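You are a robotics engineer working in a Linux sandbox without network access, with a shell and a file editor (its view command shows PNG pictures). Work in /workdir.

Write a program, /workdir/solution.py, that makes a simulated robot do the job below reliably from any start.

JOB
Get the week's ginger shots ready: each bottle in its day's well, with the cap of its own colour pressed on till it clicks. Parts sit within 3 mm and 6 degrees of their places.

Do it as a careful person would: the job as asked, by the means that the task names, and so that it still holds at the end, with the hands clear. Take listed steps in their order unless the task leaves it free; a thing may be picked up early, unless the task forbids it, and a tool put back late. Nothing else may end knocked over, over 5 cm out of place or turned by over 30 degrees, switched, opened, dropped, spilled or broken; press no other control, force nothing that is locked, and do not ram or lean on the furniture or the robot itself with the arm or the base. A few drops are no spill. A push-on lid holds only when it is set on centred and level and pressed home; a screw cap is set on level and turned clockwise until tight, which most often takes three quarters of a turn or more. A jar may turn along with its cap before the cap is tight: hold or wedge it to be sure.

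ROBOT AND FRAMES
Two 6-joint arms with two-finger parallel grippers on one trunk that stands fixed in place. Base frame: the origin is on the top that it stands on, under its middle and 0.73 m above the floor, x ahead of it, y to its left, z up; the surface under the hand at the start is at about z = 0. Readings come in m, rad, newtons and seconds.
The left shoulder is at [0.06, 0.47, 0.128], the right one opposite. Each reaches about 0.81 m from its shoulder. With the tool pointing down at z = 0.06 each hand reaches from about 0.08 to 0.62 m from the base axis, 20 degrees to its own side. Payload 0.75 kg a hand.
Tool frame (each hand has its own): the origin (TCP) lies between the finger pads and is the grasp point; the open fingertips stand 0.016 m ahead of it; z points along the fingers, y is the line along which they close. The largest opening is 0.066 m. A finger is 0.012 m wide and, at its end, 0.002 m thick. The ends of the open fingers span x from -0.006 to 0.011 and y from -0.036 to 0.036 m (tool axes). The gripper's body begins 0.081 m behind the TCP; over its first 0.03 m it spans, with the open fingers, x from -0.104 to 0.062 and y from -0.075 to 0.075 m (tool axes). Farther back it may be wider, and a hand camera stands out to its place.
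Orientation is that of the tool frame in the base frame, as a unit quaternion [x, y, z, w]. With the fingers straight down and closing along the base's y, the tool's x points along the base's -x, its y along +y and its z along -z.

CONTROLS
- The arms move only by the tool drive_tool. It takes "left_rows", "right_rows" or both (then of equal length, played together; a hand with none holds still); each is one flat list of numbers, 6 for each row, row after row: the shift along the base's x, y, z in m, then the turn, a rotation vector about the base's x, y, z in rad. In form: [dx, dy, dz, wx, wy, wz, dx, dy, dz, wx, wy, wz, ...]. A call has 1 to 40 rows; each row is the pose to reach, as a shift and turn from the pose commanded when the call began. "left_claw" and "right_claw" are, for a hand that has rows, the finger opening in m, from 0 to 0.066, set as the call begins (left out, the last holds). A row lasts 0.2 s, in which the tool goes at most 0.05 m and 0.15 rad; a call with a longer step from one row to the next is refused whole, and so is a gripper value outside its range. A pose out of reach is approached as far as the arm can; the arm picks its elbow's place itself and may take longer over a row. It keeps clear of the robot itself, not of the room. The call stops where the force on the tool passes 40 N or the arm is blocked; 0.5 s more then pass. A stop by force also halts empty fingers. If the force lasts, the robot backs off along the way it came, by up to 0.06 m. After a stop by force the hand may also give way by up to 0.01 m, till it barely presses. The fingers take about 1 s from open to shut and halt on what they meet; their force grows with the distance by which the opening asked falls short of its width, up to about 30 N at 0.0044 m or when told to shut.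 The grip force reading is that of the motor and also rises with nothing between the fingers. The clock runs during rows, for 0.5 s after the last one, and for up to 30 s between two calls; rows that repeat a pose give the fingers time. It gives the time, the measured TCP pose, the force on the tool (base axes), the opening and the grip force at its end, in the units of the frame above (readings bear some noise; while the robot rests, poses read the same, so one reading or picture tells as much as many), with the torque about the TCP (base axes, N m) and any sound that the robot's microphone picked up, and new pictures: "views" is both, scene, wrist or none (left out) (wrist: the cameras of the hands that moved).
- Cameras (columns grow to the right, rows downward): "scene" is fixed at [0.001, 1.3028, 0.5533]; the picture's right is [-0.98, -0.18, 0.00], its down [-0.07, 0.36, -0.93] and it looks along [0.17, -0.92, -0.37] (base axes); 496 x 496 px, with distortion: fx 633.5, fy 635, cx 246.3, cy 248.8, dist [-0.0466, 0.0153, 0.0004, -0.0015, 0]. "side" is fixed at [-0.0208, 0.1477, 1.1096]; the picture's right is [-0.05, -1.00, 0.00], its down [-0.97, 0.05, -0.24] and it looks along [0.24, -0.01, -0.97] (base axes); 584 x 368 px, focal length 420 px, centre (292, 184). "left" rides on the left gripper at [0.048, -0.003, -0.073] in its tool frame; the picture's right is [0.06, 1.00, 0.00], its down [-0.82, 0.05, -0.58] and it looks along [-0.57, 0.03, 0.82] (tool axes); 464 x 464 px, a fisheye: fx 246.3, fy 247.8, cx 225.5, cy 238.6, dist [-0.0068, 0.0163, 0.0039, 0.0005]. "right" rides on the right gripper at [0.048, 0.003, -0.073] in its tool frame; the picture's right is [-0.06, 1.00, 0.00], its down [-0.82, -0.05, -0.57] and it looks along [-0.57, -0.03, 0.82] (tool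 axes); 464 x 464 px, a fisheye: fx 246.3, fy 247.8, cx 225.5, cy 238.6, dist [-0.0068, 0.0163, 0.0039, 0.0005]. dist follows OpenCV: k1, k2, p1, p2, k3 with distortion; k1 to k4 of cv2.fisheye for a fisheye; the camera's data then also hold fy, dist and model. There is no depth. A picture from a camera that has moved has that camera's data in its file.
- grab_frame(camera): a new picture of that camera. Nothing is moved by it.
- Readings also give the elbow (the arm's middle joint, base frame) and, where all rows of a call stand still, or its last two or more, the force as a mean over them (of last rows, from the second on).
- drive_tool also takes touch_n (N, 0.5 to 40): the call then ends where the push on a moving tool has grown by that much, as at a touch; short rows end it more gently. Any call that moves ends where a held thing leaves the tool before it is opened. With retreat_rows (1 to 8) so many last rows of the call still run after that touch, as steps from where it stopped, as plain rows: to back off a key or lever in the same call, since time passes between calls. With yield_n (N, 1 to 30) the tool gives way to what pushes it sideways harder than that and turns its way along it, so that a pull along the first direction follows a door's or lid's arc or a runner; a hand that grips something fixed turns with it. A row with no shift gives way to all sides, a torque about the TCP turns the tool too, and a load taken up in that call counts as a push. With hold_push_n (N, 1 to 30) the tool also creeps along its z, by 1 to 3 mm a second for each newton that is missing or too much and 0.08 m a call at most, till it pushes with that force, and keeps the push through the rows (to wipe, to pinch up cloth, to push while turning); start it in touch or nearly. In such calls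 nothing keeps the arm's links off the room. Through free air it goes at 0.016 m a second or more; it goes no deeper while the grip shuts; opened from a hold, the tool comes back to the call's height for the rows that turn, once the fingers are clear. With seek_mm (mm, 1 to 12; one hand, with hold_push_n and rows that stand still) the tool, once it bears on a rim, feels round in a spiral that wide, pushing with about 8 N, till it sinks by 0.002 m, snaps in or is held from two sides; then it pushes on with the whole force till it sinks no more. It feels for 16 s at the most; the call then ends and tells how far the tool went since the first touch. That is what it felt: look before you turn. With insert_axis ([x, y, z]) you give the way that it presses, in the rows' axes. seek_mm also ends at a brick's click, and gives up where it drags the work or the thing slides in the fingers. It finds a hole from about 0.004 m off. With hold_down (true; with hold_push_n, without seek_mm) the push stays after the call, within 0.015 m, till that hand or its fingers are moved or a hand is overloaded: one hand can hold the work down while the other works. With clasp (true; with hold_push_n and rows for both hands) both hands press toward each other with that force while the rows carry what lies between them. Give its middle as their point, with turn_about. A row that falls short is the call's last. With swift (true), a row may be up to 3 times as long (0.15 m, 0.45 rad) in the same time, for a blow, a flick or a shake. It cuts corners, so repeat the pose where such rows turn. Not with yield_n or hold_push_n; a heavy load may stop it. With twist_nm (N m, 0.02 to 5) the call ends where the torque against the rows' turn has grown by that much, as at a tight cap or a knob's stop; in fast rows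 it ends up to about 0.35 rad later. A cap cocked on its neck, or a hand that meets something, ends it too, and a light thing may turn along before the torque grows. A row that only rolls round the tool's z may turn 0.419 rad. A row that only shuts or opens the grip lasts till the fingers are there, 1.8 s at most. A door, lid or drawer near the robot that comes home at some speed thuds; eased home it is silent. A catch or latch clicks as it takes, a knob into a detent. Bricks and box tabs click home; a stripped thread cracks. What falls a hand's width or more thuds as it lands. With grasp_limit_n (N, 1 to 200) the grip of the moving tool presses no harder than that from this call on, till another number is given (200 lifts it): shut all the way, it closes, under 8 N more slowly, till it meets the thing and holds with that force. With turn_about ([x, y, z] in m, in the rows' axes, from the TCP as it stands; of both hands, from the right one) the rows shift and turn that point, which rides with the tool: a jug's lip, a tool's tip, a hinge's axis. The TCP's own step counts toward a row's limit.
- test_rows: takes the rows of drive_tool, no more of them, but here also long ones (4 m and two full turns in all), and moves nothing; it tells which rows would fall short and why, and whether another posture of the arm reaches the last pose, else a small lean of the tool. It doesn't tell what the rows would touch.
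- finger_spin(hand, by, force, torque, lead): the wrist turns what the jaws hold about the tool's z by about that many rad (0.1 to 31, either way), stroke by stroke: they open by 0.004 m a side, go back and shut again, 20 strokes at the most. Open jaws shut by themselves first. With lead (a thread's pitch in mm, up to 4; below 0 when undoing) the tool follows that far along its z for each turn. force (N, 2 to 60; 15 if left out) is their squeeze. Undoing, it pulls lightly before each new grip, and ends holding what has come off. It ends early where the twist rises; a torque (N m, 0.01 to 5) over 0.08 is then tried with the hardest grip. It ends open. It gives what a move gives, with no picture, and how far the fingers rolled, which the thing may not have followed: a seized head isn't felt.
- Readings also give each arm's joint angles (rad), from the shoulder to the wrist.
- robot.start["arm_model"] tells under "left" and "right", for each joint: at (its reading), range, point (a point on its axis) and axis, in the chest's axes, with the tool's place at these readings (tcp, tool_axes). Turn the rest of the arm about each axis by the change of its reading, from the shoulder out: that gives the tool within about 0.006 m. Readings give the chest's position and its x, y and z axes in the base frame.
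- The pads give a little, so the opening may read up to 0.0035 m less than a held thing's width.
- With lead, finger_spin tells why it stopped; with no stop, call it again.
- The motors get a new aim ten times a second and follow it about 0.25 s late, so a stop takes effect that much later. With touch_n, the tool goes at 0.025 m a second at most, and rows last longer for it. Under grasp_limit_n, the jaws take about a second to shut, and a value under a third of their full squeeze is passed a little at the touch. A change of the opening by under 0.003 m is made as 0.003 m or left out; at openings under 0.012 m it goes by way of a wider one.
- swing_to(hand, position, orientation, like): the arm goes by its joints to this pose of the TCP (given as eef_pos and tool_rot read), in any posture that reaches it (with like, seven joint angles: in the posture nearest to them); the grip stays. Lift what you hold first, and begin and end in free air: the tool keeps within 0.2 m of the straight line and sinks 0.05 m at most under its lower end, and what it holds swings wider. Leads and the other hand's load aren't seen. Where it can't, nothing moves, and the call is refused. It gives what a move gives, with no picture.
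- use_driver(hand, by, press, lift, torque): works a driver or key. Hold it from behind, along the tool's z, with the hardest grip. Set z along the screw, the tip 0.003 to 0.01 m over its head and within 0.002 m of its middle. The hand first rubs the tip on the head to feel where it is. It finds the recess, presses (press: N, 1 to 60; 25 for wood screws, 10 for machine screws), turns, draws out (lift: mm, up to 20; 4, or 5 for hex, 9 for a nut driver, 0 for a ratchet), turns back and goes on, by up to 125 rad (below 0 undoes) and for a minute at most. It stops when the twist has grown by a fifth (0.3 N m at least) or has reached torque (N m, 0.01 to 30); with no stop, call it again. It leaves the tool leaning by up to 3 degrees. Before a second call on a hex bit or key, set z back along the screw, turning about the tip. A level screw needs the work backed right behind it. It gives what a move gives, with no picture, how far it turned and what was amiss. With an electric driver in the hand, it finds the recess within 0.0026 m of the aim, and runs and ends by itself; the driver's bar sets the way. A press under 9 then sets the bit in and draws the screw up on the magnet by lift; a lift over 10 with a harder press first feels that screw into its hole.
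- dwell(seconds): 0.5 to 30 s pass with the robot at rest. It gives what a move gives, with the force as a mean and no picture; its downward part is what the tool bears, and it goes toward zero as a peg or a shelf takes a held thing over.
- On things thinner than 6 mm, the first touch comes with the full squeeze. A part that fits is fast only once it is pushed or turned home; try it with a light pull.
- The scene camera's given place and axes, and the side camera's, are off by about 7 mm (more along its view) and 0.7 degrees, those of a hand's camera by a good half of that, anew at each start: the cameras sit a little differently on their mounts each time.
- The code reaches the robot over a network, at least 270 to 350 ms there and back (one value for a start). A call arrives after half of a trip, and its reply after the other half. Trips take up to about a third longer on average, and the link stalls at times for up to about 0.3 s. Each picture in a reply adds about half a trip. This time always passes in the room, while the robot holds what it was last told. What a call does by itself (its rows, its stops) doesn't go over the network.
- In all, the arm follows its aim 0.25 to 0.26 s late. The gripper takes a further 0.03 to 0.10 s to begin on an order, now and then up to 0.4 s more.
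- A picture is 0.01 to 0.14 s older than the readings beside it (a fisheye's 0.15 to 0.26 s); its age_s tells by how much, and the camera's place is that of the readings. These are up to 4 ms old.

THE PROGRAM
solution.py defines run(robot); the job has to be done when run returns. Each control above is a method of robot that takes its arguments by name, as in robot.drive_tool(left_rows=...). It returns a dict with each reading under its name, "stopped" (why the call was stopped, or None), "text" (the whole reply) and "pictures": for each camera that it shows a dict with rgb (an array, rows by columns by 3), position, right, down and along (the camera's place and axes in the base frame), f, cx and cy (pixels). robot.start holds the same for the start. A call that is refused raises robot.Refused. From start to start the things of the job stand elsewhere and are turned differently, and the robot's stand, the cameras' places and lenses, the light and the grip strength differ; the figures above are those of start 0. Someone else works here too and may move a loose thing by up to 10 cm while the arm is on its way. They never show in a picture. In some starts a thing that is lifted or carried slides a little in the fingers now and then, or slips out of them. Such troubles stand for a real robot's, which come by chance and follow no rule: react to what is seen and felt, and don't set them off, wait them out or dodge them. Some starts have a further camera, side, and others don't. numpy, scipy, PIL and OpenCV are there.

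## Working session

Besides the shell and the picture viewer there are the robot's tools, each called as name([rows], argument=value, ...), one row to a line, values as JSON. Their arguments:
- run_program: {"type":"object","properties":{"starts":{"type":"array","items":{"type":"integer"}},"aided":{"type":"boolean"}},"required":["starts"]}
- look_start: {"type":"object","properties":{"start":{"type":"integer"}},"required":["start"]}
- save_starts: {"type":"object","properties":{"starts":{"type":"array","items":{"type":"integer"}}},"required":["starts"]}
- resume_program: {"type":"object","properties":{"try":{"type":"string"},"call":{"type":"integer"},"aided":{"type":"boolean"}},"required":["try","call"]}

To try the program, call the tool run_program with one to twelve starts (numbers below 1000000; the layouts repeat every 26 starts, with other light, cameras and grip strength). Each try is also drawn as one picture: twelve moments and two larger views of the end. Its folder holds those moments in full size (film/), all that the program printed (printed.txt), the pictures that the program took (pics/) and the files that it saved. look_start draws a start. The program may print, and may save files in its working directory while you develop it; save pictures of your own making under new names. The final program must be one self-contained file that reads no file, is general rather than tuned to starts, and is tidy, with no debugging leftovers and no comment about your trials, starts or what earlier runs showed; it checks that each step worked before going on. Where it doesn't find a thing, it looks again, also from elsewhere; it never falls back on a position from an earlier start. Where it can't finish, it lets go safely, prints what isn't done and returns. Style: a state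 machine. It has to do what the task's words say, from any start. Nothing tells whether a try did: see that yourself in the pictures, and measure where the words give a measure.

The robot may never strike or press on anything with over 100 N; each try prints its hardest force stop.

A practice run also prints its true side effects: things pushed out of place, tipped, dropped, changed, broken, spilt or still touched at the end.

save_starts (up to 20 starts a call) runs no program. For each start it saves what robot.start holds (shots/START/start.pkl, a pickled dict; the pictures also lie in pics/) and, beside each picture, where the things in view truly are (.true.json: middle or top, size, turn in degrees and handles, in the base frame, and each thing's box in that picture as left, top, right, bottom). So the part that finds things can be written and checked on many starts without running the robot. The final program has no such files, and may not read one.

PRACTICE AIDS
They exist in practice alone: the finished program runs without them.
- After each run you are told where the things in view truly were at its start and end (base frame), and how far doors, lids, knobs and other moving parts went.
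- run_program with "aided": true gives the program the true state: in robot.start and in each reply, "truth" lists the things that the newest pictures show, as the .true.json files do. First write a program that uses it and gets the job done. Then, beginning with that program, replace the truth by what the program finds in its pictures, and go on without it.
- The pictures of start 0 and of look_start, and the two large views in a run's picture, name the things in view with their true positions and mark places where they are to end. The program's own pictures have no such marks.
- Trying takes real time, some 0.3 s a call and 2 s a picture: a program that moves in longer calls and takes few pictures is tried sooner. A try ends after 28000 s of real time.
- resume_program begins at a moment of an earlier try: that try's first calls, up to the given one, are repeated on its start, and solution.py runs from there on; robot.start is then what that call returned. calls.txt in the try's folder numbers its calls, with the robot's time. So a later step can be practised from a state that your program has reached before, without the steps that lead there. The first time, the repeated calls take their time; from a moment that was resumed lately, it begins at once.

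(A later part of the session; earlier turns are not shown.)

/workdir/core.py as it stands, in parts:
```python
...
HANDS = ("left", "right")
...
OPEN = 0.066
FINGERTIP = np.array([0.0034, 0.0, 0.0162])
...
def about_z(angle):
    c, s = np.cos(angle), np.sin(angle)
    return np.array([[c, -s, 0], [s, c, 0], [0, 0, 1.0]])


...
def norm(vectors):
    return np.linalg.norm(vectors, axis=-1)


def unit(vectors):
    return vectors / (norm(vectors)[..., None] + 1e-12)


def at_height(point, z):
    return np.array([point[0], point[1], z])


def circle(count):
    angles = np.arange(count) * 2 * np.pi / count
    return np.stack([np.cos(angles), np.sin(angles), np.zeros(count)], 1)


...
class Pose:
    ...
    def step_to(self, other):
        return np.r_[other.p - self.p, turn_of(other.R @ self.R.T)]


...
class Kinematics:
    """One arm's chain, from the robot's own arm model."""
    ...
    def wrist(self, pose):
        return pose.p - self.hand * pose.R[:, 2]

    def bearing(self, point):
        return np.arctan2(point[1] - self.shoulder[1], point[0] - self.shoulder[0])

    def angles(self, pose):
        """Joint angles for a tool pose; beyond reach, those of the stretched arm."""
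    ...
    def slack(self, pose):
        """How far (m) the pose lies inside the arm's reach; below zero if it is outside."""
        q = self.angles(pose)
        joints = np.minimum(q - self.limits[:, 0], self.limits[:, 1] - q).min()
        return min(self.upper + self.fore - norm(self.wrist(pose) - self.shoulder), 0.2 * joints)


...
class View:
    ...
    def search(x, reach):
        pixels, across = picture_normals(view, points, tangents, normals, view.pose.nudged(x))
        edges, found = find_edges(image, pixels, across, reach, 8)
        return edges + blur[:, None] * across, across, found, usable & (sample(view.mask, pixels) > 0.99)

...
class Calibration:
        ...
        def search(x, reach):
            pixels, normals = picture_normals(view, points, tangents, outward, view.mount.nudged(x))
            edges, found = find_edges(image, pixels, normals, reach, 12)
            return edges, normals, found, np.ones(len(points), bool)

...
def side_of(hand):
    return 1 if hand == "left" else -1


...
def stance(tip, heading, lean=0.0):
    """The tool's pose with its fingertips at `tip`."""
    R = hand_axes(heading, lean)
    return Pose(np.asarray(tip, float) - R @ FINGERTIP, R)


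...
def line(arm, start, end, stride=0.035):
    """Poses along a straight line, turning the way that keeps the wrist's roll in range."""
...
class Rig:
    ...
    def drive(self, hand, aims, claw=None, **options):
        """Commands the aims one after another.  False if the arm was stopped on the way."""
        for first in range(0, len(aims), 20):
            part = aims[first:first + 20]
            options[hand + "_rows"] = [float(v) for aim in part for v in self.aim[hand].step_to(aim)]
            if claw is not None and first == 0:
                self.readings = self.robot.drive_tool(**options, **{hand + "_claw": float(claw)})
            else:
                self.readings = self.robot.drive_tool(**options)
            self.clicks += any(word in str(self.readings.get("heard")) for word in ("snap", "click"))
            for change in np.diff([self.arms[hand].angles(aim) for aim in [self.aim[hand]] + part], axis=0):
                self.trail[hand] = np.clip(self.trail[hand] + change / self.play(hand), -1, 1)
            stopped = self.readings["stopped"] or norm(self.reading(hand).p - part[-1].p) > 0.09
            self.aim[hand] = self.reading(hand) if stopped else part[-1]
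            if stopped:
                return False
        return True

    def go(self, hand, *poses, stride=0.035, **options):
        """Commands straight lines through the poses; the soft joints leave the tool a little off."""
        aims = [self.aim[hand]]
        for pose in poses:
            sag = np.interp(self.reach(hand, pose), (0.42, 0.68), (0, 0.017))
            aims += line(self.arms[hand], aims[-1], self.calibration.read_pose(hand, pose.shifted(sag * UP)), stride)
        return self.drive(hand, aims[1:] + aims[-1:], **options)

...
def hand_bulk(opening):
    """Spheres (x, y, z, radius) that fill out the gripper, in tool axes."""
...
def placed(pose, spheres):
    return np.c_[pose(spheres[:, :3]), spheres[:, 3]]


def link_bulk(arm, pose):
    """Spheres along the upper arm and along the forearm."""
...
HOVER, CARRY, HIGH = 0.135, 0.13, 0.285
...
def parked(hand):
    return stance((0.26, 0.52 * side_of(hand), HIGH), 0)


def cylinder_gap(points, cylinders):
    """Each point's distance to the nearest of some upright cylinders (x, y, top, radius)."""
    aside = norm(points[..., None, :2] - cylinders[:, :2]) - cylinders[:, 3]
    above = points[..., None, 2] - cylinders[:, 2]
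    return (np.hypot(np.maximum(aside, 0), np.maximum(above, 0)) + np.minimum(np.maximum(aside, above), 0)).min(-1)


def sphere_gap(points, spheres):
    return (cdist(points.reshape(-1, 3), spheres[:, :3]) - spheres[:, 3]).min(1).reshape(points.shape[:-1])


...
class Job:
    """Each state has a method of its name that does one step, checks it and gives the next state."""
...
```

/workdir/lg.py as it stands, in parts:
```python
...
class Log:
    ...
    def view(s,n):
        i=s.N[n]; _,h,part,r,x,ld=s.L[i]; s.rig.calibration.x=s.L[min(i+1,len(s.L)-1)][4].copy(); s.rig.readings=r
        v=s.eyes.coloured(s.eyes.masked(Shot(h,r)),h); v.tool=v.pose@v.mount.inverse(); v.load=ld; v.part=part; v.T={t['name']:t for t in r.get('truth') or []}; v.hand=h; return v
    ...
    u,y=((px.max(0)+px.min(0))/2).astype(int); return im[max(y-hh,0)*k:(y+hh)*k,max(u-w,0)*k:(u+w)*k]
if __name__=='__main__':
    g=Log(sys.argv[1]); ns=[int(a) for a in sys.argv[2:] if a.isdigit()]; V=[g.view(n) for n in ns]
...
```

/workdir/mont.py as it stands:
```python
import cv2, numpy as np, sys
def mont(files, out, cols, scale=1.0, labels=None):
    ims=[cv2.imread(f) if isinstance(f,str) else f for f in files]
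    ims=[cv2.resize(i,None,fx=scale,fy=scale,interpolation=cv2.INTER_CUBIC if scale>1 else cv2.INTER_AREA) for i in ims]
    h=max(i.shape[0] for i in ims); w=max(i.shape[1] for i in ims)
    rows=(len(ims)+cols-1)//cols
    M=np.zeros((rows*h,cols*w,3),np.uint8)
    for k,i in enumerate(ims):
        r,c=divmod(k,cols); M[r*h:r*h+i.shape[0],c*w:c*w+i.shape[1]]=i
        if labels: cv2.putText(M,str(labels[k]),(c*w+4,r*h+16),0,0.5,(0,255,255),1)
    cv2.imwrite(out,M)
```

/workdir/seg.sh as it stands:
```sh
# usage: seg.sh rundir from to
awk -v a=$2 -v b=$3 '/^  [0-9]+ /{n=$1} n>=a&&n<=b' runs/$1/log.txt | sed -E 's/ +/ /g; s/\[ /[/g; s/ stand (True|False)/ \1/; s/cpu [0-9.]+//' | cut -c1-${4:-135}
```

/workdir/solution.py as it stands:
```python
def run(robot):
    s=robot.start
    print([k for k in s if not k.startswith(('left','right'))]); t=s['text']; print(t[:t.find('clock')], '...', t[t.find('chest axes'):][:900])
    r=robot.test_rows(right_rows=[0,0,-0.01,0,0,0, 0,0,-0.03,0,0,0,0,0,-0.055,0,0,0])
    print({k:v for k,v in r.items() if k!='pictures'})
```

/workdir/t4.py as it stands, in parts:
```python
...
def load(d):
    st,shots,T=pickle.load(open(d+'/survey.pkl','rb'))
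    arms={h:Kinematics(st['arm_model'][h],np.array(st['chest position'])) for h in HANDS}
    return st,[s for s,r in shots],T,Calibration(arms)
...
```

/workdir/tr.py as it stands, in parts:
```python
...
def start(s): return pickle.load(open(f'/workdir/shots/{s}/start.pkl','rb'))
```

resume_program(try="022_start108", call=205)

```text
start 108: the program ran to its end; ended at 385 s after 1 calls; force stops 0; side effects: none; picture: runs/023_start108/film.png
truly, at the start (base frame, m): marble shot stand middle [0.244, -0.169, 0.018], turned -7.0 degrees; red shot bottle middle [0.397, 0.3, 0.041], turned 161.0 degrees; orange shot bottle middle [0.409, 0.077, 0.041], turned -166.0 degrees; white shot bottle middle [0.29, 0.01, 0.041], turned -72.0 degrees; green shot bottle middle [0.085, 0.326, 0.041], turned -26.0 degrees; blue shot bottle middle [0.103, 0.248, 0.041], turned -145.0 degrees; purple shot bottle middle [0.285, 0.279, 0.041], turned -115.0 degrees; black shot bottle middle [0.266, 0.215, 0.041], turned -110.0 degrees; red bottle cap middle [0.126, -0.35, 0.009], turned 143.0 degrees; orange bottle cap middle [0.414, -0.395, 0.009], turned 107.0 degrees; white bottle cap middle [0.254, -0.317, 0.009], turned -140.0 degrees; green bottle cap middle [0.326, -0.336, 0.009], turned -66.0 degrees; blue bottle cap middle [0.231, -0.059, 0.009], turned 6.0 degrees; purple bottle cap middle [0.409, -0.298, 0.009], turned -73.0 degrees; black bottle cap middle [0.231, -0.402, 0.009], turned -72.0 degrees; leaflet middle [0.61, -0.056, 0.133], turned -77.0 degrees
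truly, at the end (base frame, m): marble shot stand middle [0.244, -0.169, 0.018], turned -7.0 degrees; red shot bottle middle [0.102, -0.14, 0.053], turned 178.0 degrees; orange shot bottle middle [0.409, 0.077, 0.041], turned -166.0 degrees; white shot bottle middle [0.198, -0.152, 0.053], turned -69.0 degrees; green shot bottle middle [0.085, 0.326, 0.041], turned -26.0 degrees; blue shot bottle middle [0.103, 0.248, 0.041], turned -145.0 degrees; purple shot bottle middle [0.285, 0.279, 0.041], turned -115.0 degrees; black shot bottle middle [0.266, 0.215, 0.041], turned -110.0 degrees; red bottle cap middle [0.126, -0.35, 0.009], turned 143.0 degrees; orange bottle cap middle [0.414, -0.395, 0.009], turned 107.0 degrees; white bottle cap middle [0.198, -0.152, 0.089], turned -113.0 degrees; green bottle cap middle [0.326, -0.336, 0.009], turned -66.0 degrees; blue bottle cap middle [0.231, -0.059, 0.009], turned 6.0 degrees; purple bottle cap middle [0.409, -0.298, 0.009], turned -73.0 degrees; black bottle cap middle [0.231, -0.402, 0.009], turned -72.0 degrees
['stopped', 'text', 'clock', 'chest position', 'chest axes', 'pictures', 'arm_model']
 ... chest axes: [[1.0, 0.0, 0.0], [0.0, 1.0, 0.0], [0.0, 0.0, 1.0]]
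{'stopped': None, 'text': "right hand would fall short: row 1, 2, 3 (row 1: the arm would meet the robot's body; short by 0.009 m and 0.0 rad; no clear posture reaches the last pose from here; it does with the tool turned by [-0.506, 0.157, -0.017] rad about the base axes)", 'right hand would fall short': "row 1, 2, 3 (row 1: the arm would meet the robot's body; short by 0.009 m and 0.0 rad; no clear posture reaches the last pose from here; it does with the tool turned by [-0.506, 0.157, -0.017] rad about the base axes)"}
```

```bash
cd /workdir; cat > e3.py <<'EOF'
from dev import *
def run(robot):
    job=Job(robot); rig=job.rig
    for hand in HANDS:
        arm, pose = rig.arms[hand], rig.pose(hand)
        out = (pose.p - arm.shoulder) * [1, 1, 0]
        rig.go(hand, Pose(at_height(arm.shoulder + unit(out) * min(norm(out), 0.42), HIGH + 0.02), pose.R), parked(hand), claw=OPEN)
    rng=np.random.default_rng(1); D=[]
    while len(D)<1100:
        hand=HANDS[len(D)%2]; arm=rig.arms[hand]; s=side_of(hand); mode=rng.random()
        if mode<0.55: b=-s*rng.uniform(-0.5,2.6); tip=at_height(arm.shoulder+about_z(b)[:,0]*rng.uniform(0.1,0.24),0)
        elif mode<0.8: tip=about_z(s*rng.uniform(-1.2,2.4))[:,0]*rng.uniform(0.06,0.2)
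        else: b=-s*rng.uniform(-0.3,2.0); tip=at_height(arm.shoulder+about_z(b)[:,0]*rng.uniform(0.2,0.6),0)
        tw=rng.uniform(-2.6,2.6); lean=rng.uniform(-0.65,0.65) if mode<0.8 else rng.choice([-1,1])*rng.uniform(0.5,1.05)
        P=[stance(at_height(tip,z),arm.bearing(tip)+tw,lean) for z in np.arange(0.24,0.001,-0.01)]
        if min(arm.slack(p) for p in P)<-0.01: continue
        way=line(arm,rig.aim[hand],P[0]); way=[way[i] for i in np.unique(np.linspace(0,len(way)-1,14).astype(int))]
        A=way+P[1:]
        try: r=robot.test_rows(**{hand+'_rows':[float(v) for a in A for v in rig.aim[hand].step_to(a)]})['text']
        except robot.Refused as e: r='REF '+str(e)
        D.append((hand,tip,tw,lean,len(way),A,r))
    pickle.dump((robot.start['arm_model'],robot.start['chest position'],D),open('/workdir/self.pkl','wb'))
EOF
printf 'import sys; sys.path.insert(0,"/workdir")\nfrom e3 import run\n' > solution.py; python lg.py runs/022_start107 709 711 76 78
```

```text
Traceback (most recent call last):
  File "/workdir/lg.py", line 22, in <module>
    g=Log(sys.argv[1]); ns=[int(a) for a in sys.argv[2:] if a.isdigit()]; V=[g.view(n) for n in ns]
                                                                             ~~~~~~^^^
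  File "/workdir/lg.py", line 12, in view
    i=s.N[n]; _,h,part,r,x,ld=s.L[i]; s.rig.calibration.x=s.L[min(i+1,len(s.L)-1)][4].copy(); s.rig.readings=r
      ~~~^^^
KeyError: 711
```

run_program(starts=[108], aided=true)

```text
start 108: the program ran to its end; ended at 336 s after 1102 calls; force stops 0; side effects: none; picture: runs/024_start108/film.png
truly, at the start (base frame, m): marble shot stand middle [0.244, -0.169, 0.018], turned -7.0 degrees; red shot bottle middle [0.397, 0.3, 0.041], turned 161.0 degrees; orange shot bottle middle [0.409, 0.077, 0.041], turned -166.0 degrees; white shot bottle middle [0.29, 0.01, 0.041], turned -72.0 degrees; green shot bottle middle [0.085, 0.326, 0.041], turned -26.0 degrees; blue shot bottle middle [0.103, 0.248, 0.041], turned -145.0 degrees; purple shot bottle middle [0.285, 0.279, 0.041], turned -115.0 degrees; black shot bottle middle [0.266, 0.215, 0.041], turned -110.0 degrees; red bottle cap middle [0.126, -0.35, 0.009], turned 143.0 degrees; orange bottle cap middle [0.414, -0.395, 0.009], turned 107.0 degrees; white bottle cap middle [0.254, -0.317, 0.009], turned -140.0 degrees; green bottle cap middle [0.326, -0.336, 0.009], turned -66.0 degrees; blue bottle cap middle [0.231, -0.059, 0.009], turned 6.0 degrees; purple bottle cap middle [0.409, -0.298, 0.009], turned -73.0 degrees; black bottle cap middle [0.231, -0.402, 0.009], turned -72.0 degrees; leaflet middle [0.61, -0.056, 0.133], turned -77.0 degrees
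truly, at the end (base frame, m): marble shot stand middle [0.244, -0.169, 0.018], turned -7.0 degrees; red shot bottle middle [0.397, 0.3, 0.041], turned 161.0 degrees; orange shot bottle middle [0.409, 0.077, 0.041], turned -166.0 degrees; white shot bottle middle [0.29, 0.01, 0.041], turned -72.0 degrees; green shot bottle middle [0.085, 0.326, 0.041], turned -26.0 degrees; blue shot bottle middle [0.103, 0.248, 0.041], turned -145.0 degrees; purple shot bottle middle [0.285, 0.279, 0.041], turned -115.0 degrees; black shot bottle middle [0.266, 0.215, 0.041], turned -110.0 degrees; red bottle cap middle [0.126, -0.35, 0.009], turned 143.0 degrees; orange bottle cap middle [0.414, -0.395, 0.009], turned 107.0 degrees; white bottle cap middle [0.254, -0.317, 0.009], turned -140.0 degrees; green bottle cap middle [0.326, -0.336, 0.009], turned -66.0 degrees; blue bottle cap middle [0.231, -0.059, 0.009], turned 6.0 degrees; purple bottle cap middle [0.409, -0.298, 0.009], turned -73.0 degrees; black bottle cap middle [0.231, -0.402, 0.009], turned -72.0 degrees; lid middle [0.64, -0.58, 0.107], turned -78.0 degrees
```

View /workdir/v/a.png

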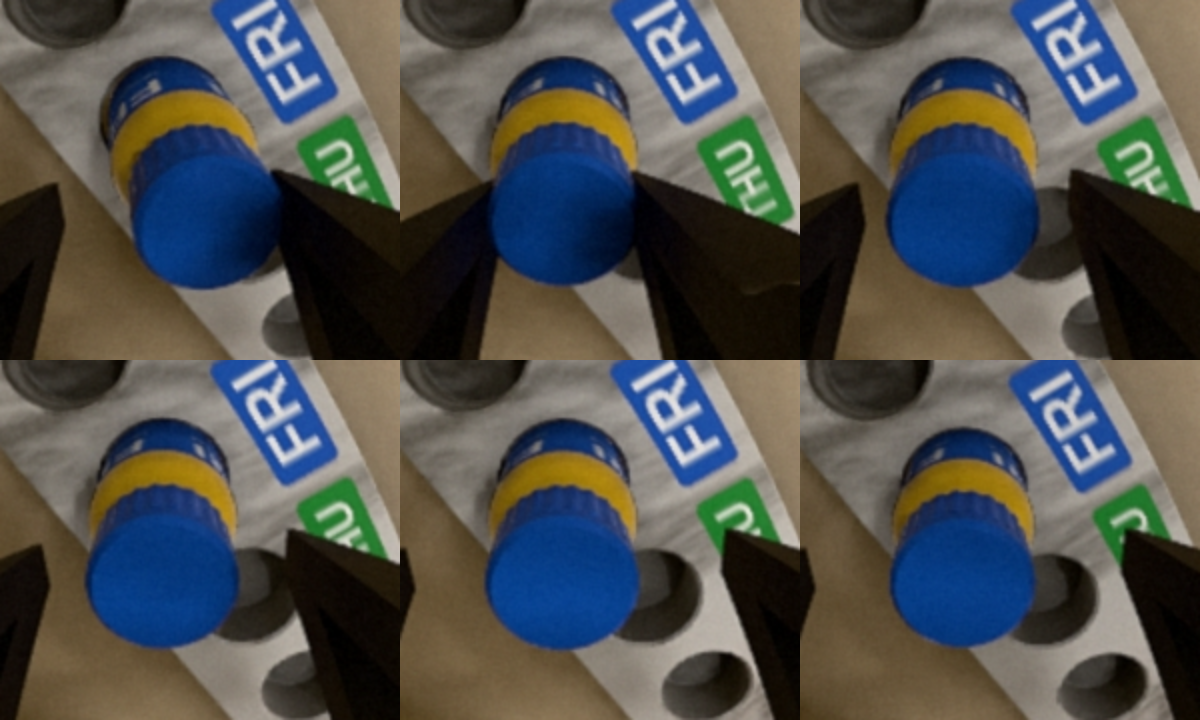

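```bash
cd /workdir; cat > w1.py <<'EOF'
from core import *
import pickle,re,collections
model,chest,D=pickle.load(open('self.pkl','rb'))
arms={h:Kinematics(model[h],np.array(chest)) for h in HANDS}
C=collections.Counter(re.sub(r'[-\d.,\[\] ]+',' ',d[-1])[:120].replace('left','').replace('right','') for d in D)
for k,v in C.most_common(9): print(v,k)
rows=[]
for hand,tip,tw,lean,n,A,r in D:
    m=re.search(r'row (\d+): ([^;]*);',r)
    k=int(m[1])-1 if m else None
    rows.append((hand,tip,tw,lean,n,A,k,m[2] if m else ''))
if __name__=='__main__':
  for why in set(r[-1] for r in rows)-{''}:
    R=[r for r in rows if r[-1]==why and r[6]>=r[4]]
    print(why,len(R),'on the way',sum(r[-1]==why and r[6]<r[4] for r in rows))
    for hand,tip,tw,lean,n,A,k,_ in R[:14]:
        arm=arms[hand]; p=A[k]; w=arm.wrist(p)-arm.shoulder
        print('  ',hand[0],'r %.3f b %4d rm %.2f z %.2f tw %4d lean %3d'%(norm((tip-arm.shoulder)[:2]),np.degrees(arm.bearing(tip))*-side_of(hand),norm(tip),p(FINGERTIP)[2],np.degrees(tw),np.degrees(lean)),'wr %.3f'%norm(w[:2]),np.round(arm.angles(p),1),'slack %.3f'%arm.slack(p))
EOF
python w1.py
```

```text
579 every row is in reach
169  hand would fall short: row (row : the arm would meet the robot's body; short by m and rad; no clear posture reaches
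165  hand would fall short: row (row : the arm would meet the robot's body; short by m and rad; no clear posture reache
48  hand would fall short: row (row : joint at its end ( is at the shoulder); short by m and rad; another posture of th
46  hand would fall short: row (row : joint at its end ( is at the shoulder); short by m and rad; another posture of t
42  hand would fall short: row (row : joint at its end ( is at the shoulder); short by m and rad; no clear posture reac
31  hand would fall short: row (row : joint at its end ( is at the shoulder); short by m and rad; no clear posture rea
5  hand would fall short: row (row : the arm would meet the robot's body; short by m and rad; another posture of the 
4  hand would fall short: row (row : the arm is stretched; short by m and rad; no clear posture reaches the last pose
the arm would meet the robot's body 318 on the way 24
   l r 0.120 b  140 rm 0.39 z 0.08 tw  133 lean -14 wr 0.091 [ 2.  -0.9  2.7  0.2  1.3  1.8] slack 0.078
   r r 0.156 b   -4 rm 0.53 z 0.06 tw  -88 lean -17 wr 0.173 [-0.5 -0.5  2.6  0.3  1.2  1. ] slack 0.103
   l r 0.109 b  119 rm 0.37 z 0.08 tw   96 lean -24 wr 0.135 [ 1.3 -0.7  2.7  0.3  1.4  0.8] slack 0.088
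   l r 0.159 b   17 rm 0.47 z 0.03 tw -117 lean   9 wr 0.177 [ 0.1 -0.4  2.6  0.2  1.  -2.3] slack 0.096
   r r 0.192 b  100 rm 0.28 z 0.02 tw  -20 lean  27 wr 0.107 [ 2.1 -0.6  2.9 -0.6  0.6  1.1] slack 0.045
   l r 0.371 b  101 rm 0.11 z 0.14 tw   13 lean -22 wr 0.456 [1.7 0.4 1.4 0.1 1.8 0.2] slack 0.082
   l r 0.151 b   50 rm 0.39 z 0.07 tw -116 lean -22 wr 0.137 [ 1.5 -0.6  2.7 -0.4  1.2 -1.3] slack 0.086
   r r 0.144 b   27 rm 0.45 z 0.08 tw   22 lean  35 wr 0.057 [-0.5 -1.1  2.9  0.6  1.3 -1.5] slack 0.049
   l r 0.155 b   26 rm 0.45 z 0.06 tw  131 lean -22 wr 0.118 [-0.1 -0.7  2.7  0.4  1.1  1.5] slack 0.072
   l r 0.169 b  -25 rm 0.58 z 0.04 tw  140 lean -15 wr 0.127 [-0.8 -0.6  2.8  0.3  0.9  2. ] slack 0.070
   l r 0.167 b   37 rm 0.42 z 0.05 tw -110 lean -20 wr 0.157 [ 1.1 -0.5  2.7 -0.4  1.1 -1.2] slack 0.088
   r r 0.486 b   87 rm 0.08 z 0.04 tw -135 lean -24 wr 0.426 [1.4 0.4 1.7 0.5 0.8 1.9] slack 0.166
   l r 0.113 b   35 rm 0.43 z 0.07 tw   29 lean -17 wr 0.177 [ 0.4 -0.5  2.6  0.1  1.4  0.3] slack 0.109
   r r 0.114 b   22 rm 0.46 z 0.07 tw   71 lean  11 wr 0.108 [ 0.  -0.8  2.7  0.2  1.3 -1.7] slack 0.080
the arm is stretched 0 on the way 6
joint 5, 6 at its end (1 is at the shoulder) 0 on the way 10
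the arm can't take that pose from this posture 2 on the way 4
   r r 0.355 b   93 rm 0.12 z 0.01 tw   -1 lean  35 wr 0.231 [ 1.7 -0.   2.5 -1.4  0.   1.5] slack 0.115
   l r 0.375 b  113 rm 0.15 z 0.05 tw    4 lean  43 wr 0.229 [ 2.  -0.1  2.5 -1.8  0.1  1.9] slack 0.119
joint 6 at its end (1 is at the shoulder) 0 on the way 121
joint 5 at its end (1 is at the shoulder) 0 on the way 36
```

```bash
cd /workdir; cat > w2.py <<'EOF'
from w1 import *
from scipy.optimize import minimize
np.set_printoptions(precision=3,suppress=True,linewidth=170)
S=[(r[7][:9],arms[r[0]].slack(r[5][r[6]]),min(arms[r[0]].slack(a) for a in r[5][:r[6]+1]),arms[r[0]].angles(r[5][r[6]])) for r in rows if r[7].startswith('joint')]
print('joint fails',len(S),'with slack>0.02 so far',sum(s[2]>0.02 for s in S)); print(arms['left'].limits.T)
for s in [s for s in S if s[2]>0.02][:8]: print(s[0],round(s[1],3),s[3])
X=[]
for hand,tip,tw,lean,n,A,k,why in rows:
    if k is None: X+=[(hand,A[-1],0),(hand,A[-6],0)]
    elif k>=n and 'body' in why: X+=[(hand,A[k],1),(hand,A[k-1],0)]
B=hand_bulk(OPEN); y=np.array([x[2] for x in X])
H=np.array([placed(p,B) for h,p,_ in X]); sh=np.array([arms[h].shoulder for h,_,_ in X]); F=np.array([link_bulk(arms[h],p)[1] for h,p,_ in X]); U=np.array([link_bulk(arms[h],p)[0] for h,p,_ in X])
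near=norm(np.array([p.p for _,p,_ in X])[:,:2])<0.23
mast=np.minimum((sphere_gap(np.concatenate([H,F],1)[...,:3],MAST_POLE)-np.concatenate([H,F],1)[...,3]).min(1),(cylinder_gap(H[...,:3],MAST_FOOT[None])-H[...,3]).min(1))
print('mast gap fail',np.percentile(mast[near&(y==1)],[0,10,50,90,100]),'ok',np.percentile(mast[near&(y==0)],[0,2,10,50]))
L=H.copy(); L[...,:2]-=sh[:,None,:2]
base=(cylinder_gap(L[...,:3],np.array([(0,0,0.012,0.10),(0,0,0.2,0.06),(-0.14,0,0.09,0.07)]))-L[...,3]).min(1)
print('base gap fail',np.percentile(base[~near&(y==1)],[0,10,50,90,100]),'ok',np.percentile(base[~near&(y==0)],[0,2,10,50]))
tz=np.array([arms[h].wrist(p)-arms[h].shoulder for h,p,_ in X]); q=np.array([arms[h].angles(p) for h,p,_ in X])
print('elbow fail',np.percentile(q[~near&(y==1),2],[0,10,50,90,100]),'ok',np.percentile(q[~near&(y==0),2],[50,90,98,100]))
import matplotlib; matplotlib.use('Agg'); import matplotlib.pyplot as plt
f,a=plt.subplots(1,3,figsize=(13,4.2))
for c,m in (('g',y==0),('r',y==1)):
    m1=m&~near; a[0].scatter(base[m1],q[m1,2],c=c,s=6); a[1].scatter(norm(tz[m1][:,:2]),tz[m1][:,2],c=c,s=6); a[2].scatter(mast[m&near],H[m&near][:,0,2],c=c,s=6)
a[0].set_xlim(-.05,.12); a[1].set_xlim(0,.3); f.tight_layout(); f.savefig('v/a.png',dpi=85)
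EOF
python w2.py
```

```text
579 every row is in reach
169  hand would fall short: row (row : the arm would meet the robot's body; short by m and rad; no clear posture reaches
165  hand would fall short: row (row : the arm would meet the robot's body; short by m and rad; no clear posture reache
48  hand would fall short: row (row : joint at its end ( is at the shoulder); short by m and rad; another posture of th
46  hand would fall short: row (row : joint at its end ( is at the shoulder); short by m and rad; another posture of t
42  hand would fall short: row (row : joint at its end ( is at the shoulder); short by m and rad; no clear posture reac
31  hand would fall short: row (row : joint at its end ( is at the shoulder); short by m and rad; no clear posture rea
5  hand would fall short: row (row : the arm would meet the robot's body; short by m and rad; another posture of the 
4  hand would fall short: row (row : the arm is stretched; short by m and rad; no clear posture reaches the last pose
joint fails 167 with slack>0.02 so far 114
[[-3.054 -1.815  0.035 -3.054 -1.833 -3.054]
 [ 3.054  1.222  3.107  3.054  2.199  3.054]]
joint 5,  0.062 [ 1.268  0.292  1.21   0.57   1.89  -1.923]
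joint 6 a 0.064 [ 1.472 -0.746  2.109  0.224  1.878 -1.967]
joint 6 a 0.105 [ 1.826 -0.356  1.825 -0.021  1.674 -1.493]
joint 6 a 0.07 [ 1.269  0.257  1.164  0.286  1.809 -1.847]
joint 6 a 0.117 [ 1.772  0.057  1.511 -0.564  1.616 -1.504]
joint 6 a 0.073 [ 2.35  -0.798  2.088  0.027  1.832 -0.942]
joint 6 a 0.103 [ 1.881 -0.386  1.945 -0.515  1.684 -1.398]
joint 6 a 0.044 [ 2.219 -0.845  2.143 -0.236  1.979 -1.067]
mast gap fail [-0.032 -0.022 -0.012 -0.005 -0.   ] ok [-0.028 -0.016 -0.008  0.029]
base gap fail [-0.054 -0.026  0.004  0.031  0.047] ok [-0.054 -0.026 -0.001  0.06 ]
elbow fail [2.407 2.538 2.663 2.798 3.063] ok [2.5   2.709 2.833 3.06 ]Traceback (most recent call last):
  File "/workdir/w2.py", line 21, in <module>
    import matplotlib; matplotlib.use('Agg'); import matplotlib.pyplot as plt
    ^^^^^^^^^^^^^^^^^
ModuleNotFoundError: No module named 'matplotlib'
```

```bash
cd /workdir; sed -i 's/^for k,v in C.most_common(9): print(v,k)//' w1.py; cat > w2.py <<'EOF'
from w1 import *
from scipy.optimize import minimize
np.set_printoptions(precision=3,suppress=True,linewidth=170)
X=[]
for hand,tip,tw,lean,n,A,k,why in rows:
    if k is None: X+=[(hand,A[-1],0),(hand,A[-6],0)]
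    elif k>=n and 'body' in why: X+=[(hand,A[k],1),(hand,A[k-1],0)]
X=[x for x in X if norm(x[1].p[:2])>0.23 and norm((x[1].p-arms[x[0]].shoulder)[:2])<0.35]
B=hand_bulk(OPEN); y=np.array([x[2] for x in X])
sh=np.array([arms[h].shoulder for h,_,_ in X]); L=np.array([placed(p,B) for h,p,_ in X]); L[...,:2]-=sh[:,None,:2]
q=np.array([arms[h].angles(p) for h,p,_ in X])
U=np.array([link_bulk(arms[h],p)[0] for h,p,_ in X]); U[...,:2]-=sh[:,None,:2]
def gap(p):
    d=cylinder_gap(L[...,:3],np.array([(0,0,p[0],p[1]),(0,0,p[2],p[3])]))-L[...,3]
    return d.min(1)
def loss(p): return np.logaddexp(0,np.where(y,1,-1)*gap(p)/0.004).mean()
for p0 in ([0.02,0.11,0.2,0.07],[0.08,0.1,0.15,0.08],[0.05,0.12,0.3,0.05]):
    r=minimize(loss,p0,method='Nelder-Mead',options=dict(maxfev=400)); g=gap(r.x)
    print(r.x,round(r.fun,3),'fail',np.percentile(g[y==1],[10,50,90,99,100]),'ok',np.percentile(g[y==0],[0,2,10,50]))
# where is the nearest hand sphere at failure
d=cylinder_gap(L[...,:3],np.array([(0,0,r.x[0],r.x[1]),(0,0,r.x[2],r.x[3])]))-L[...,3]; i=d.argmin(1)
for name,m in (('finger',i<28),('rail',(i>=28)&(i<42)),('motor',(i>=42)&(i<48)|(i==50)),('camera',(i>=48)&(i<50)),('wrist',i>50)):
    if (m&(y==1)).any(): print(name,(m&(y==1)).sum(),np.percentile(g[m&(y==1)],[10,50,90,100]),'z',np.percentile(L[np.arange(len(i)),i,2][m&(y==1)],[10,50,90]))
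EOF
python w2.py
```

```text
[0.02  0.1   0.077 0.111] 0.325 fail [-0.009 -0.001  0.004  0.049  0.07 ] ok [-0.015 -0.004  0.001  0.029]
[0.076 0.11  0.134 0.047] 0.292 fail [-0.008 -0.001  0.003  0.027  0.05 ] ok [-0.014 -0.004  0.002  0.029]
[ 0.077  0.111  0.439 -0.004] 0.302 fail [-0.009 -0.001  0.004  0.027  0.049] ok [-0.025 -0.004  0.001  0.029]
finger 239 [-0.009 -0.     0.004  0.049] z [0.069 0.073 0.081]
rail 3 [0.006 0.01  0.016 0.017] z [0.213 0.23  0.235]
motor 4 [-0.008 -0.006 -0.001  0.001] z [0.077 0.082 0.091]
camera 11 [-0.015 -0.009 -0.006 -0.001] z [0.081 0.088 0.091]
wrist 5 [-0.024 -0.014 -0.002 -0.001] z [0.174 0.3   0.31 ]
```

```bash
cd /workdir; cat >> w2.py <<'EOF'
def gap(p):
    o=np.stack([abs(L[...,0]-p[4])-p[1],abs(L[...,1])-p[2],L[...,2]-p[0]],-1)
    box=norm(np.maximum(o,0))+np.minimum(o.max(-1),0)-p[3]
    return (np.minimum(box,cylinder_gap(L[...,:3],np.array([(0,0,0.2,p[5])])))-L[...,3]).min(1)
for p0 in ([0.06,0.08,0.08,0.02,0.001,0.04],[0.07,0.1,0.1,0.005,0.01,0.05]):
    r=minimize(loss,p0,method='Nelder-Mead',options=dict(maxfev=900)); g=gap(r.x)
    print(r.x,round(r.fun,3),'fail',np.percentile(g[y==1],[10,50,90,99,100]),'ok',np.percentile(g[y==0],[0,2,10,50]))
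for i in np.flatnonzero((y==1)&(g>0.008)): print(round(g[i],3),q[i],L[i,0,:3])
EOF
python w2.py | tail -12
```

```text
0.01 [ 1.635 -0.484  2.647  0.152  0.974  1.565] [-0.037 -0.195  0.041]
0.011 [ 2.076 -0.757  2.765 -0.238  0.981  1.   ] [-0.001  0.134  0.052]
0.008 [ 1.575 -0.624  2.665  0.275  1.059 -1.469] [-0.044  0.185  0.062]
0.008 [ 0.936 -0.943  2.814 -0.497  1.194  1.495] [ 0.151 -0.057  0.073]
0.009 [ 1.294 -0.446  2.745  0.086  0.764  2.448] [0.002 0.151 0.011]
0.013 [ 1.375 -0.539  2.71   0.335  0.89   1.762] [-0.039  0.147  0.04 ]
0.014 [ 1.419 -0.686  2.603  0.006  1.221  2.135] [-0.002  0.112  0.081]
0.013 [ 1.971 -0.841  2.673 -0.067  1.207  0.571] [-0.004  0.119  0.081]
0.031 [ 2.624 -0.395  2.449 -0.103  1.317 -0.381] [-0.129 -0.063  0.08 ]
0.029 [ 2.495 -0.659  2.593  0.069  1.16   2.194] [-0.14  -0.114  0.081]
0.012 [ 1.551 -0.601  2.651  0.231  1.057  1.685] [-0.048  0.124  0.06 ]
0.025 [ 1.972 -0.55   2.621  0.503  1.193  1.205] [-0.162 -0.123  0.079]
```

```bash
cd /workdir; cat > w3.py <<'EOF'
exec(open('w2.py').read().split('def gap')[0])
# plan view of the nearest low hand points: green ok, red failing
im=np.full((600,600,3),255,np.uint8)
for k in range(len(y)):
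    P=L[k][L[k][:,2]-L[k][:,3]<0.07]
    if y[k]==0:
        for p in P: cv2.circle(im,(int(300+p[0]*1200),int(300-p[1]*1200)),1,(0,160,0),-1)
def gap(p):
    o=np.stack([abs(L[...,0]-p[4])-p[1],abs(L[...,1])-p[2],L[...,2]-p[0]],-1)
    box=norm(np.maximum(o,0))+np.minimum(o.max(-1),0)-p[3]
    return (np.minimum(box,cylinder_gap(L[...,:3],np.array([(0,0,0.2,p[5])])))-L[...,3]).min(1)
def loss(p): return np.logaddexp(0,np.where(y,1,-1)*gap(p)/0.003).mean()
for p0 in ([0.07,0.14,0.1,0.005,-0.05,0.04],[0.06,0.13,0.09,0.02,-0.04,0.05]):
    r=minimize(loss,p0,method='Nelder-Mead',options=dict(maxfev=900)); g=gap(r.x)
    print(r.x,round(r.fun,3),'fail',np.percentile(g[y==1],[10,50,90,99,100]),'ok',np.percentile(g[y==0],[0,2,10,50]))
cv2.imwrite('v/a.png',im[100:500,50:550])
EOF
python w3.py
```

```text
[ 0.091  0.169  0.103 -0.013 -0.056  0.02 ] 0.428 fail [-0.01  -0.     0.008  0.016  0.018] ok [-0.017 -0.009  0.     0.024]
[ 0.081  0.098  0.103 -0.004  0.004  0.021] 0.406 fail [-0.01  -0.001  0.007  0.027  0.044] ok [-0.016 -0.008 -0.     0.024]
```

```bash
cd /workdir; grep PIC runs/022_start106/log.txt | awk '$1>720{printf "%s ",$1}'; echo; grep PIC runs/022_start107/log.txt | awk '$1>700&&$1<716{printf "%s ",$1}'; python - <<'EOF'
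from lg import *
a=Log('runs/022_start106'); b=Log('runs/022_start107')
na=[n for n in a.N if n>724][:6]; nb=[n for n in b.N if 706<n<716][:2]+[76,78]
V=[a.view(n) for n in na[1:5]]+[b.view(n) for n in nb]
ims=[(v.rgb[:370,:,::-1]*(.5+.5*v.mask[:370,:,None])).astype(np.uint8) for v in V]
mont(ims,'v/a.png',4,.75,na[1:5]+nb)
EOF
```

```text
724 731 734 740 743 748 751 755 758 762 765 769 779 788 
702 705 709 712 714 
```

View /workdir/v/a.png

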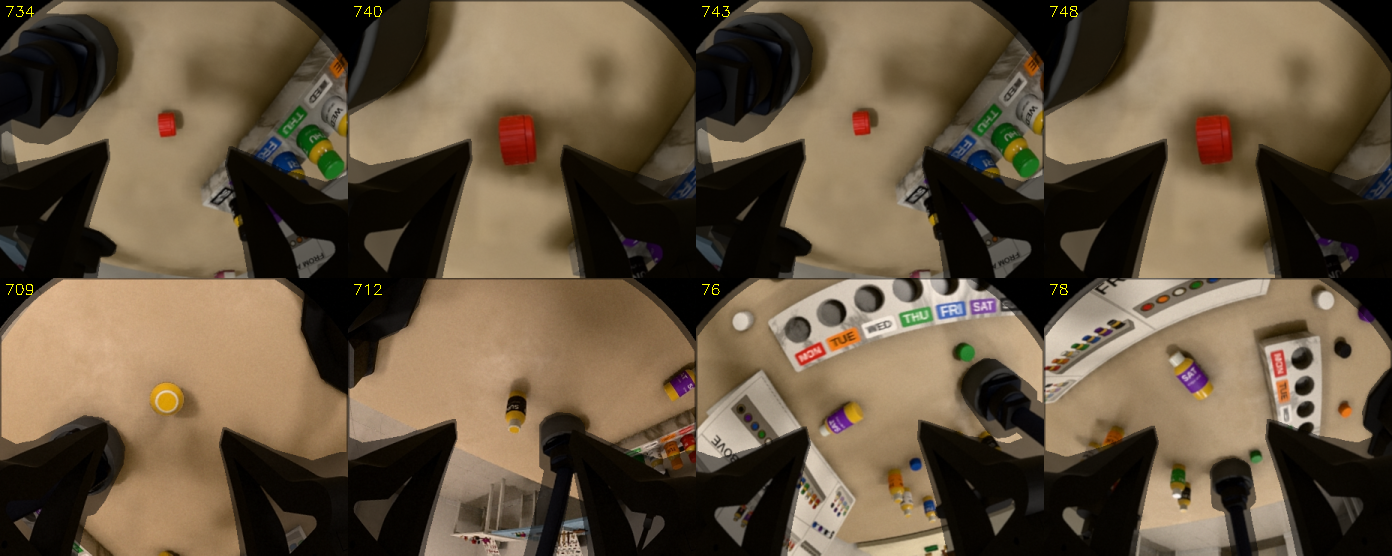

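```bash
cd /workdir; python - <<'EOF'
import glob,re,numpy as np
G=[];B=[]
for f in sorted(glob.glob('runs/01[36]*/log.txt')+glob.glob('runs/022*/log.txt')):
    L=open(f).read().split('\n'); st=None
    for i,l in enumerate(L):
        if l.startswith('>>'): st=l.split()
        m=re.match(r'<< (\w+) cpu \S+ \(\[(.*)\], (\d+)\)',l)
        if m and st[1]=='LOWER':
            z=re.search(r'foot \[(.*?)\] F \[(.*?)\]',L[i-1]); 
            if not z: continue
            tz=float(m[2].split(',')[2]); row=(round(float(z[1].split()[2])-80,1),int(z[2].split()[2]),tz,int(m[3]),f[5:17],st[2])
            if m[1]=='PRESS': G.append(row)
            elif st[3]=='bottle' and m[1]!='RETRY' and tz>0.05: B.append((round(row[0]+68,1),)+row[1:])
print(len(G),np.percentile([g[0] for g in G],[0,10,50,90]),[g for g in G if g[0]>2.6 or g[3]>3])
print(len(B),np.percentile([g[0] for g in B],[0,10,50,90,100]),[g for g in B if g[2]>0.054])
EOF
sh seg.sh 022_start105 262 292 | grep -v "fit" | sed -n '6,40p' | cut -c1-90
```

```text
115 [-0.9  -0.36  0.5   1.7 ] [(-0.7, 6, 0.09, 7, '013_start17/', '660'), (1.1, 10, 0.091, 8, '013_start3/l', '113'), (4.7, 16, 0.094, 12, '013_start3/l', '307'), (-0.3, 15, 0.089, 6, '013_start3/l', '506'), (1.9, 8, 0.091, 8, '016_start103', '601'), (2.3, 2, 0.091, 7, '016_start104', '229'), (1.7, 7, 0.091, 7, '022_start106', '267'), (0.7, 7, 0.09, 4, '022_start106', '304'), (5.9, 15, 0.096, 19, '022_start106', '571'), (1.0, 10, 0.09, 4, '022_start106', '680'), (4.0, 15, 0.094, 11, '022_start107', '330'), (-0.1, 15, 0.089, 5, '022_start107', '446'), (3.6, 14, 0.095, 12, '022_start107', '579'), (1.3, 7, 0.091, 7, '022_start108', '424'), (3.5, 2, 0.093, 0, '022_start108', '645'), (0.7, 8, 0.09, 6, '022_start110', '228'), (1.3, 8, 0.091, 7, '022_start110', '558'), (2.9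, 8, 0.093, 8, '022_start111', '327'), (0.1, 14, 0.089, 6, '022_start112', '503'), (-0.8, 9, 0.09, 6, '022_start113', '158'), (3.8, 10, 0.094, 11, '022_start113', '274'), (0.5, 8, 0.09, 5, '022_start113', '483'), (0.5, 7, 0.09, 6, '022_start113', '595'), (1.3, 9, 0.091, 8, '022_start114', '289'), (1.0, 9, 0.09, 4, '022_start114', '521')]
61 [  0.6   2.1   3.1   3.6 110.1] [(110.1, -5, 0.16, 2, '013_start17/', '375')]
>> PRESS 265 cap purple
 266 l n2 foot [247.3 50.8 81.2] F [3 -6 13] op 27 tilt [-0.5 0.6] 
 267 l n2 foot [247.5 50.7 81.2] F [-1 3 13] op 27 tilt [-0.6 0.6] 
 268 l n2 foot [247.3 50.4 81.1] F [-2 7 14] op 27 tilt [-0.4 0.5] 
 269 l n2 foot [247.3 49.8 80.2] F [-3 9 17] op 27 tilt [-0.1 0.5] 
 270 l n2 foot [247.2 48.8 76.5] F [-2 4 18] op 27 tilt [-0.4 0.3] 
 271 l n2 foot [247.1 48.7 73.7] F [0 0 23] op 26 tilt [-0.6 0.5] 
 272 l n4 foot [247.5 49.4 73.5] F [0 1 2] op 26 tilt [-0.4 0.3] 
<< RELEASE  ([0.243, 0.051, 0.09], 1)
>> RELEASE 272 cap purple
 273 l n3 foot [247.5 49.4 73.5] F [1 0 0] op 43 tilt [-0.5 0.2] 
 274 l n1 foot [247.5 49.4 73.5] F [1 1 0] op 43 tilt [-0.5 0.2] PIC
 275 l n5 tip [245.5 50.9 132.3] F [0 1 -4] op 43 
 276 l n2 tip [245.9 49.7 147.5] F [-1 2 -4] op 43 
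 277 l n3 tip [245.8 50.3 148.3] F [-3 5 -2] op 66 
<< CHECK  ([0.244, 0.052, 0.09], 0)
>> CHECK 277 cap purple
 278 l n1 tip [245.8 50.3 148.3] F [-1 5 -2] op 66 PIC
<< TAMP  ([0.244, 0.052, 0.09], 0)
>> TAMP 278 cap purple
 279 l n2 tip [247. 49.9 134.7] F [3 -7 2] op 10 
 280 l n2 tip [247.6 51.9 114.9] F [5 -11 1] op 0 
 281 l n2 tip [247.9 51.9 106.6] F [3 -6 1] op 0 
 282 l n3 tip [247.8 51.3 101. ] F [4 -9 7] op 0 
 283 l n2 tip [247.7 50.7 100.8] F [4 -7 10] op 0 
 284 l n2 tip [247. 51.7 101. ] F [-3 7 6] op 0 
 285 l n2 tip [247. 50.8 100.5] F [-3 6 10] op 0 
 286 l n2 tip [247.6 49.7 100. ] F [-4 7 12] op 0 
 287 l n2 tip [247.1 49.6 99.7] F [0 -1 18] op 0 
 288 l n2 tip [247.7 51.2 99.4] F [-2 5 19] op 0 snap 
 289 l n4 tip [247.4 51. 99.8] F [4 -9 5] op 0 
 290 l n4 tip [245.8 53.4 135.9] F [-1 1 -4] op 0 
 291 l n2 tip [245.6 53. 145.8] F [0 0 -4] op 0 
 292 l n3 tip [245.5 53. 146.5] F [-1 2 0] op 66 
<< CHECK  ([0.244, 0.052, 0.089], 0)
```

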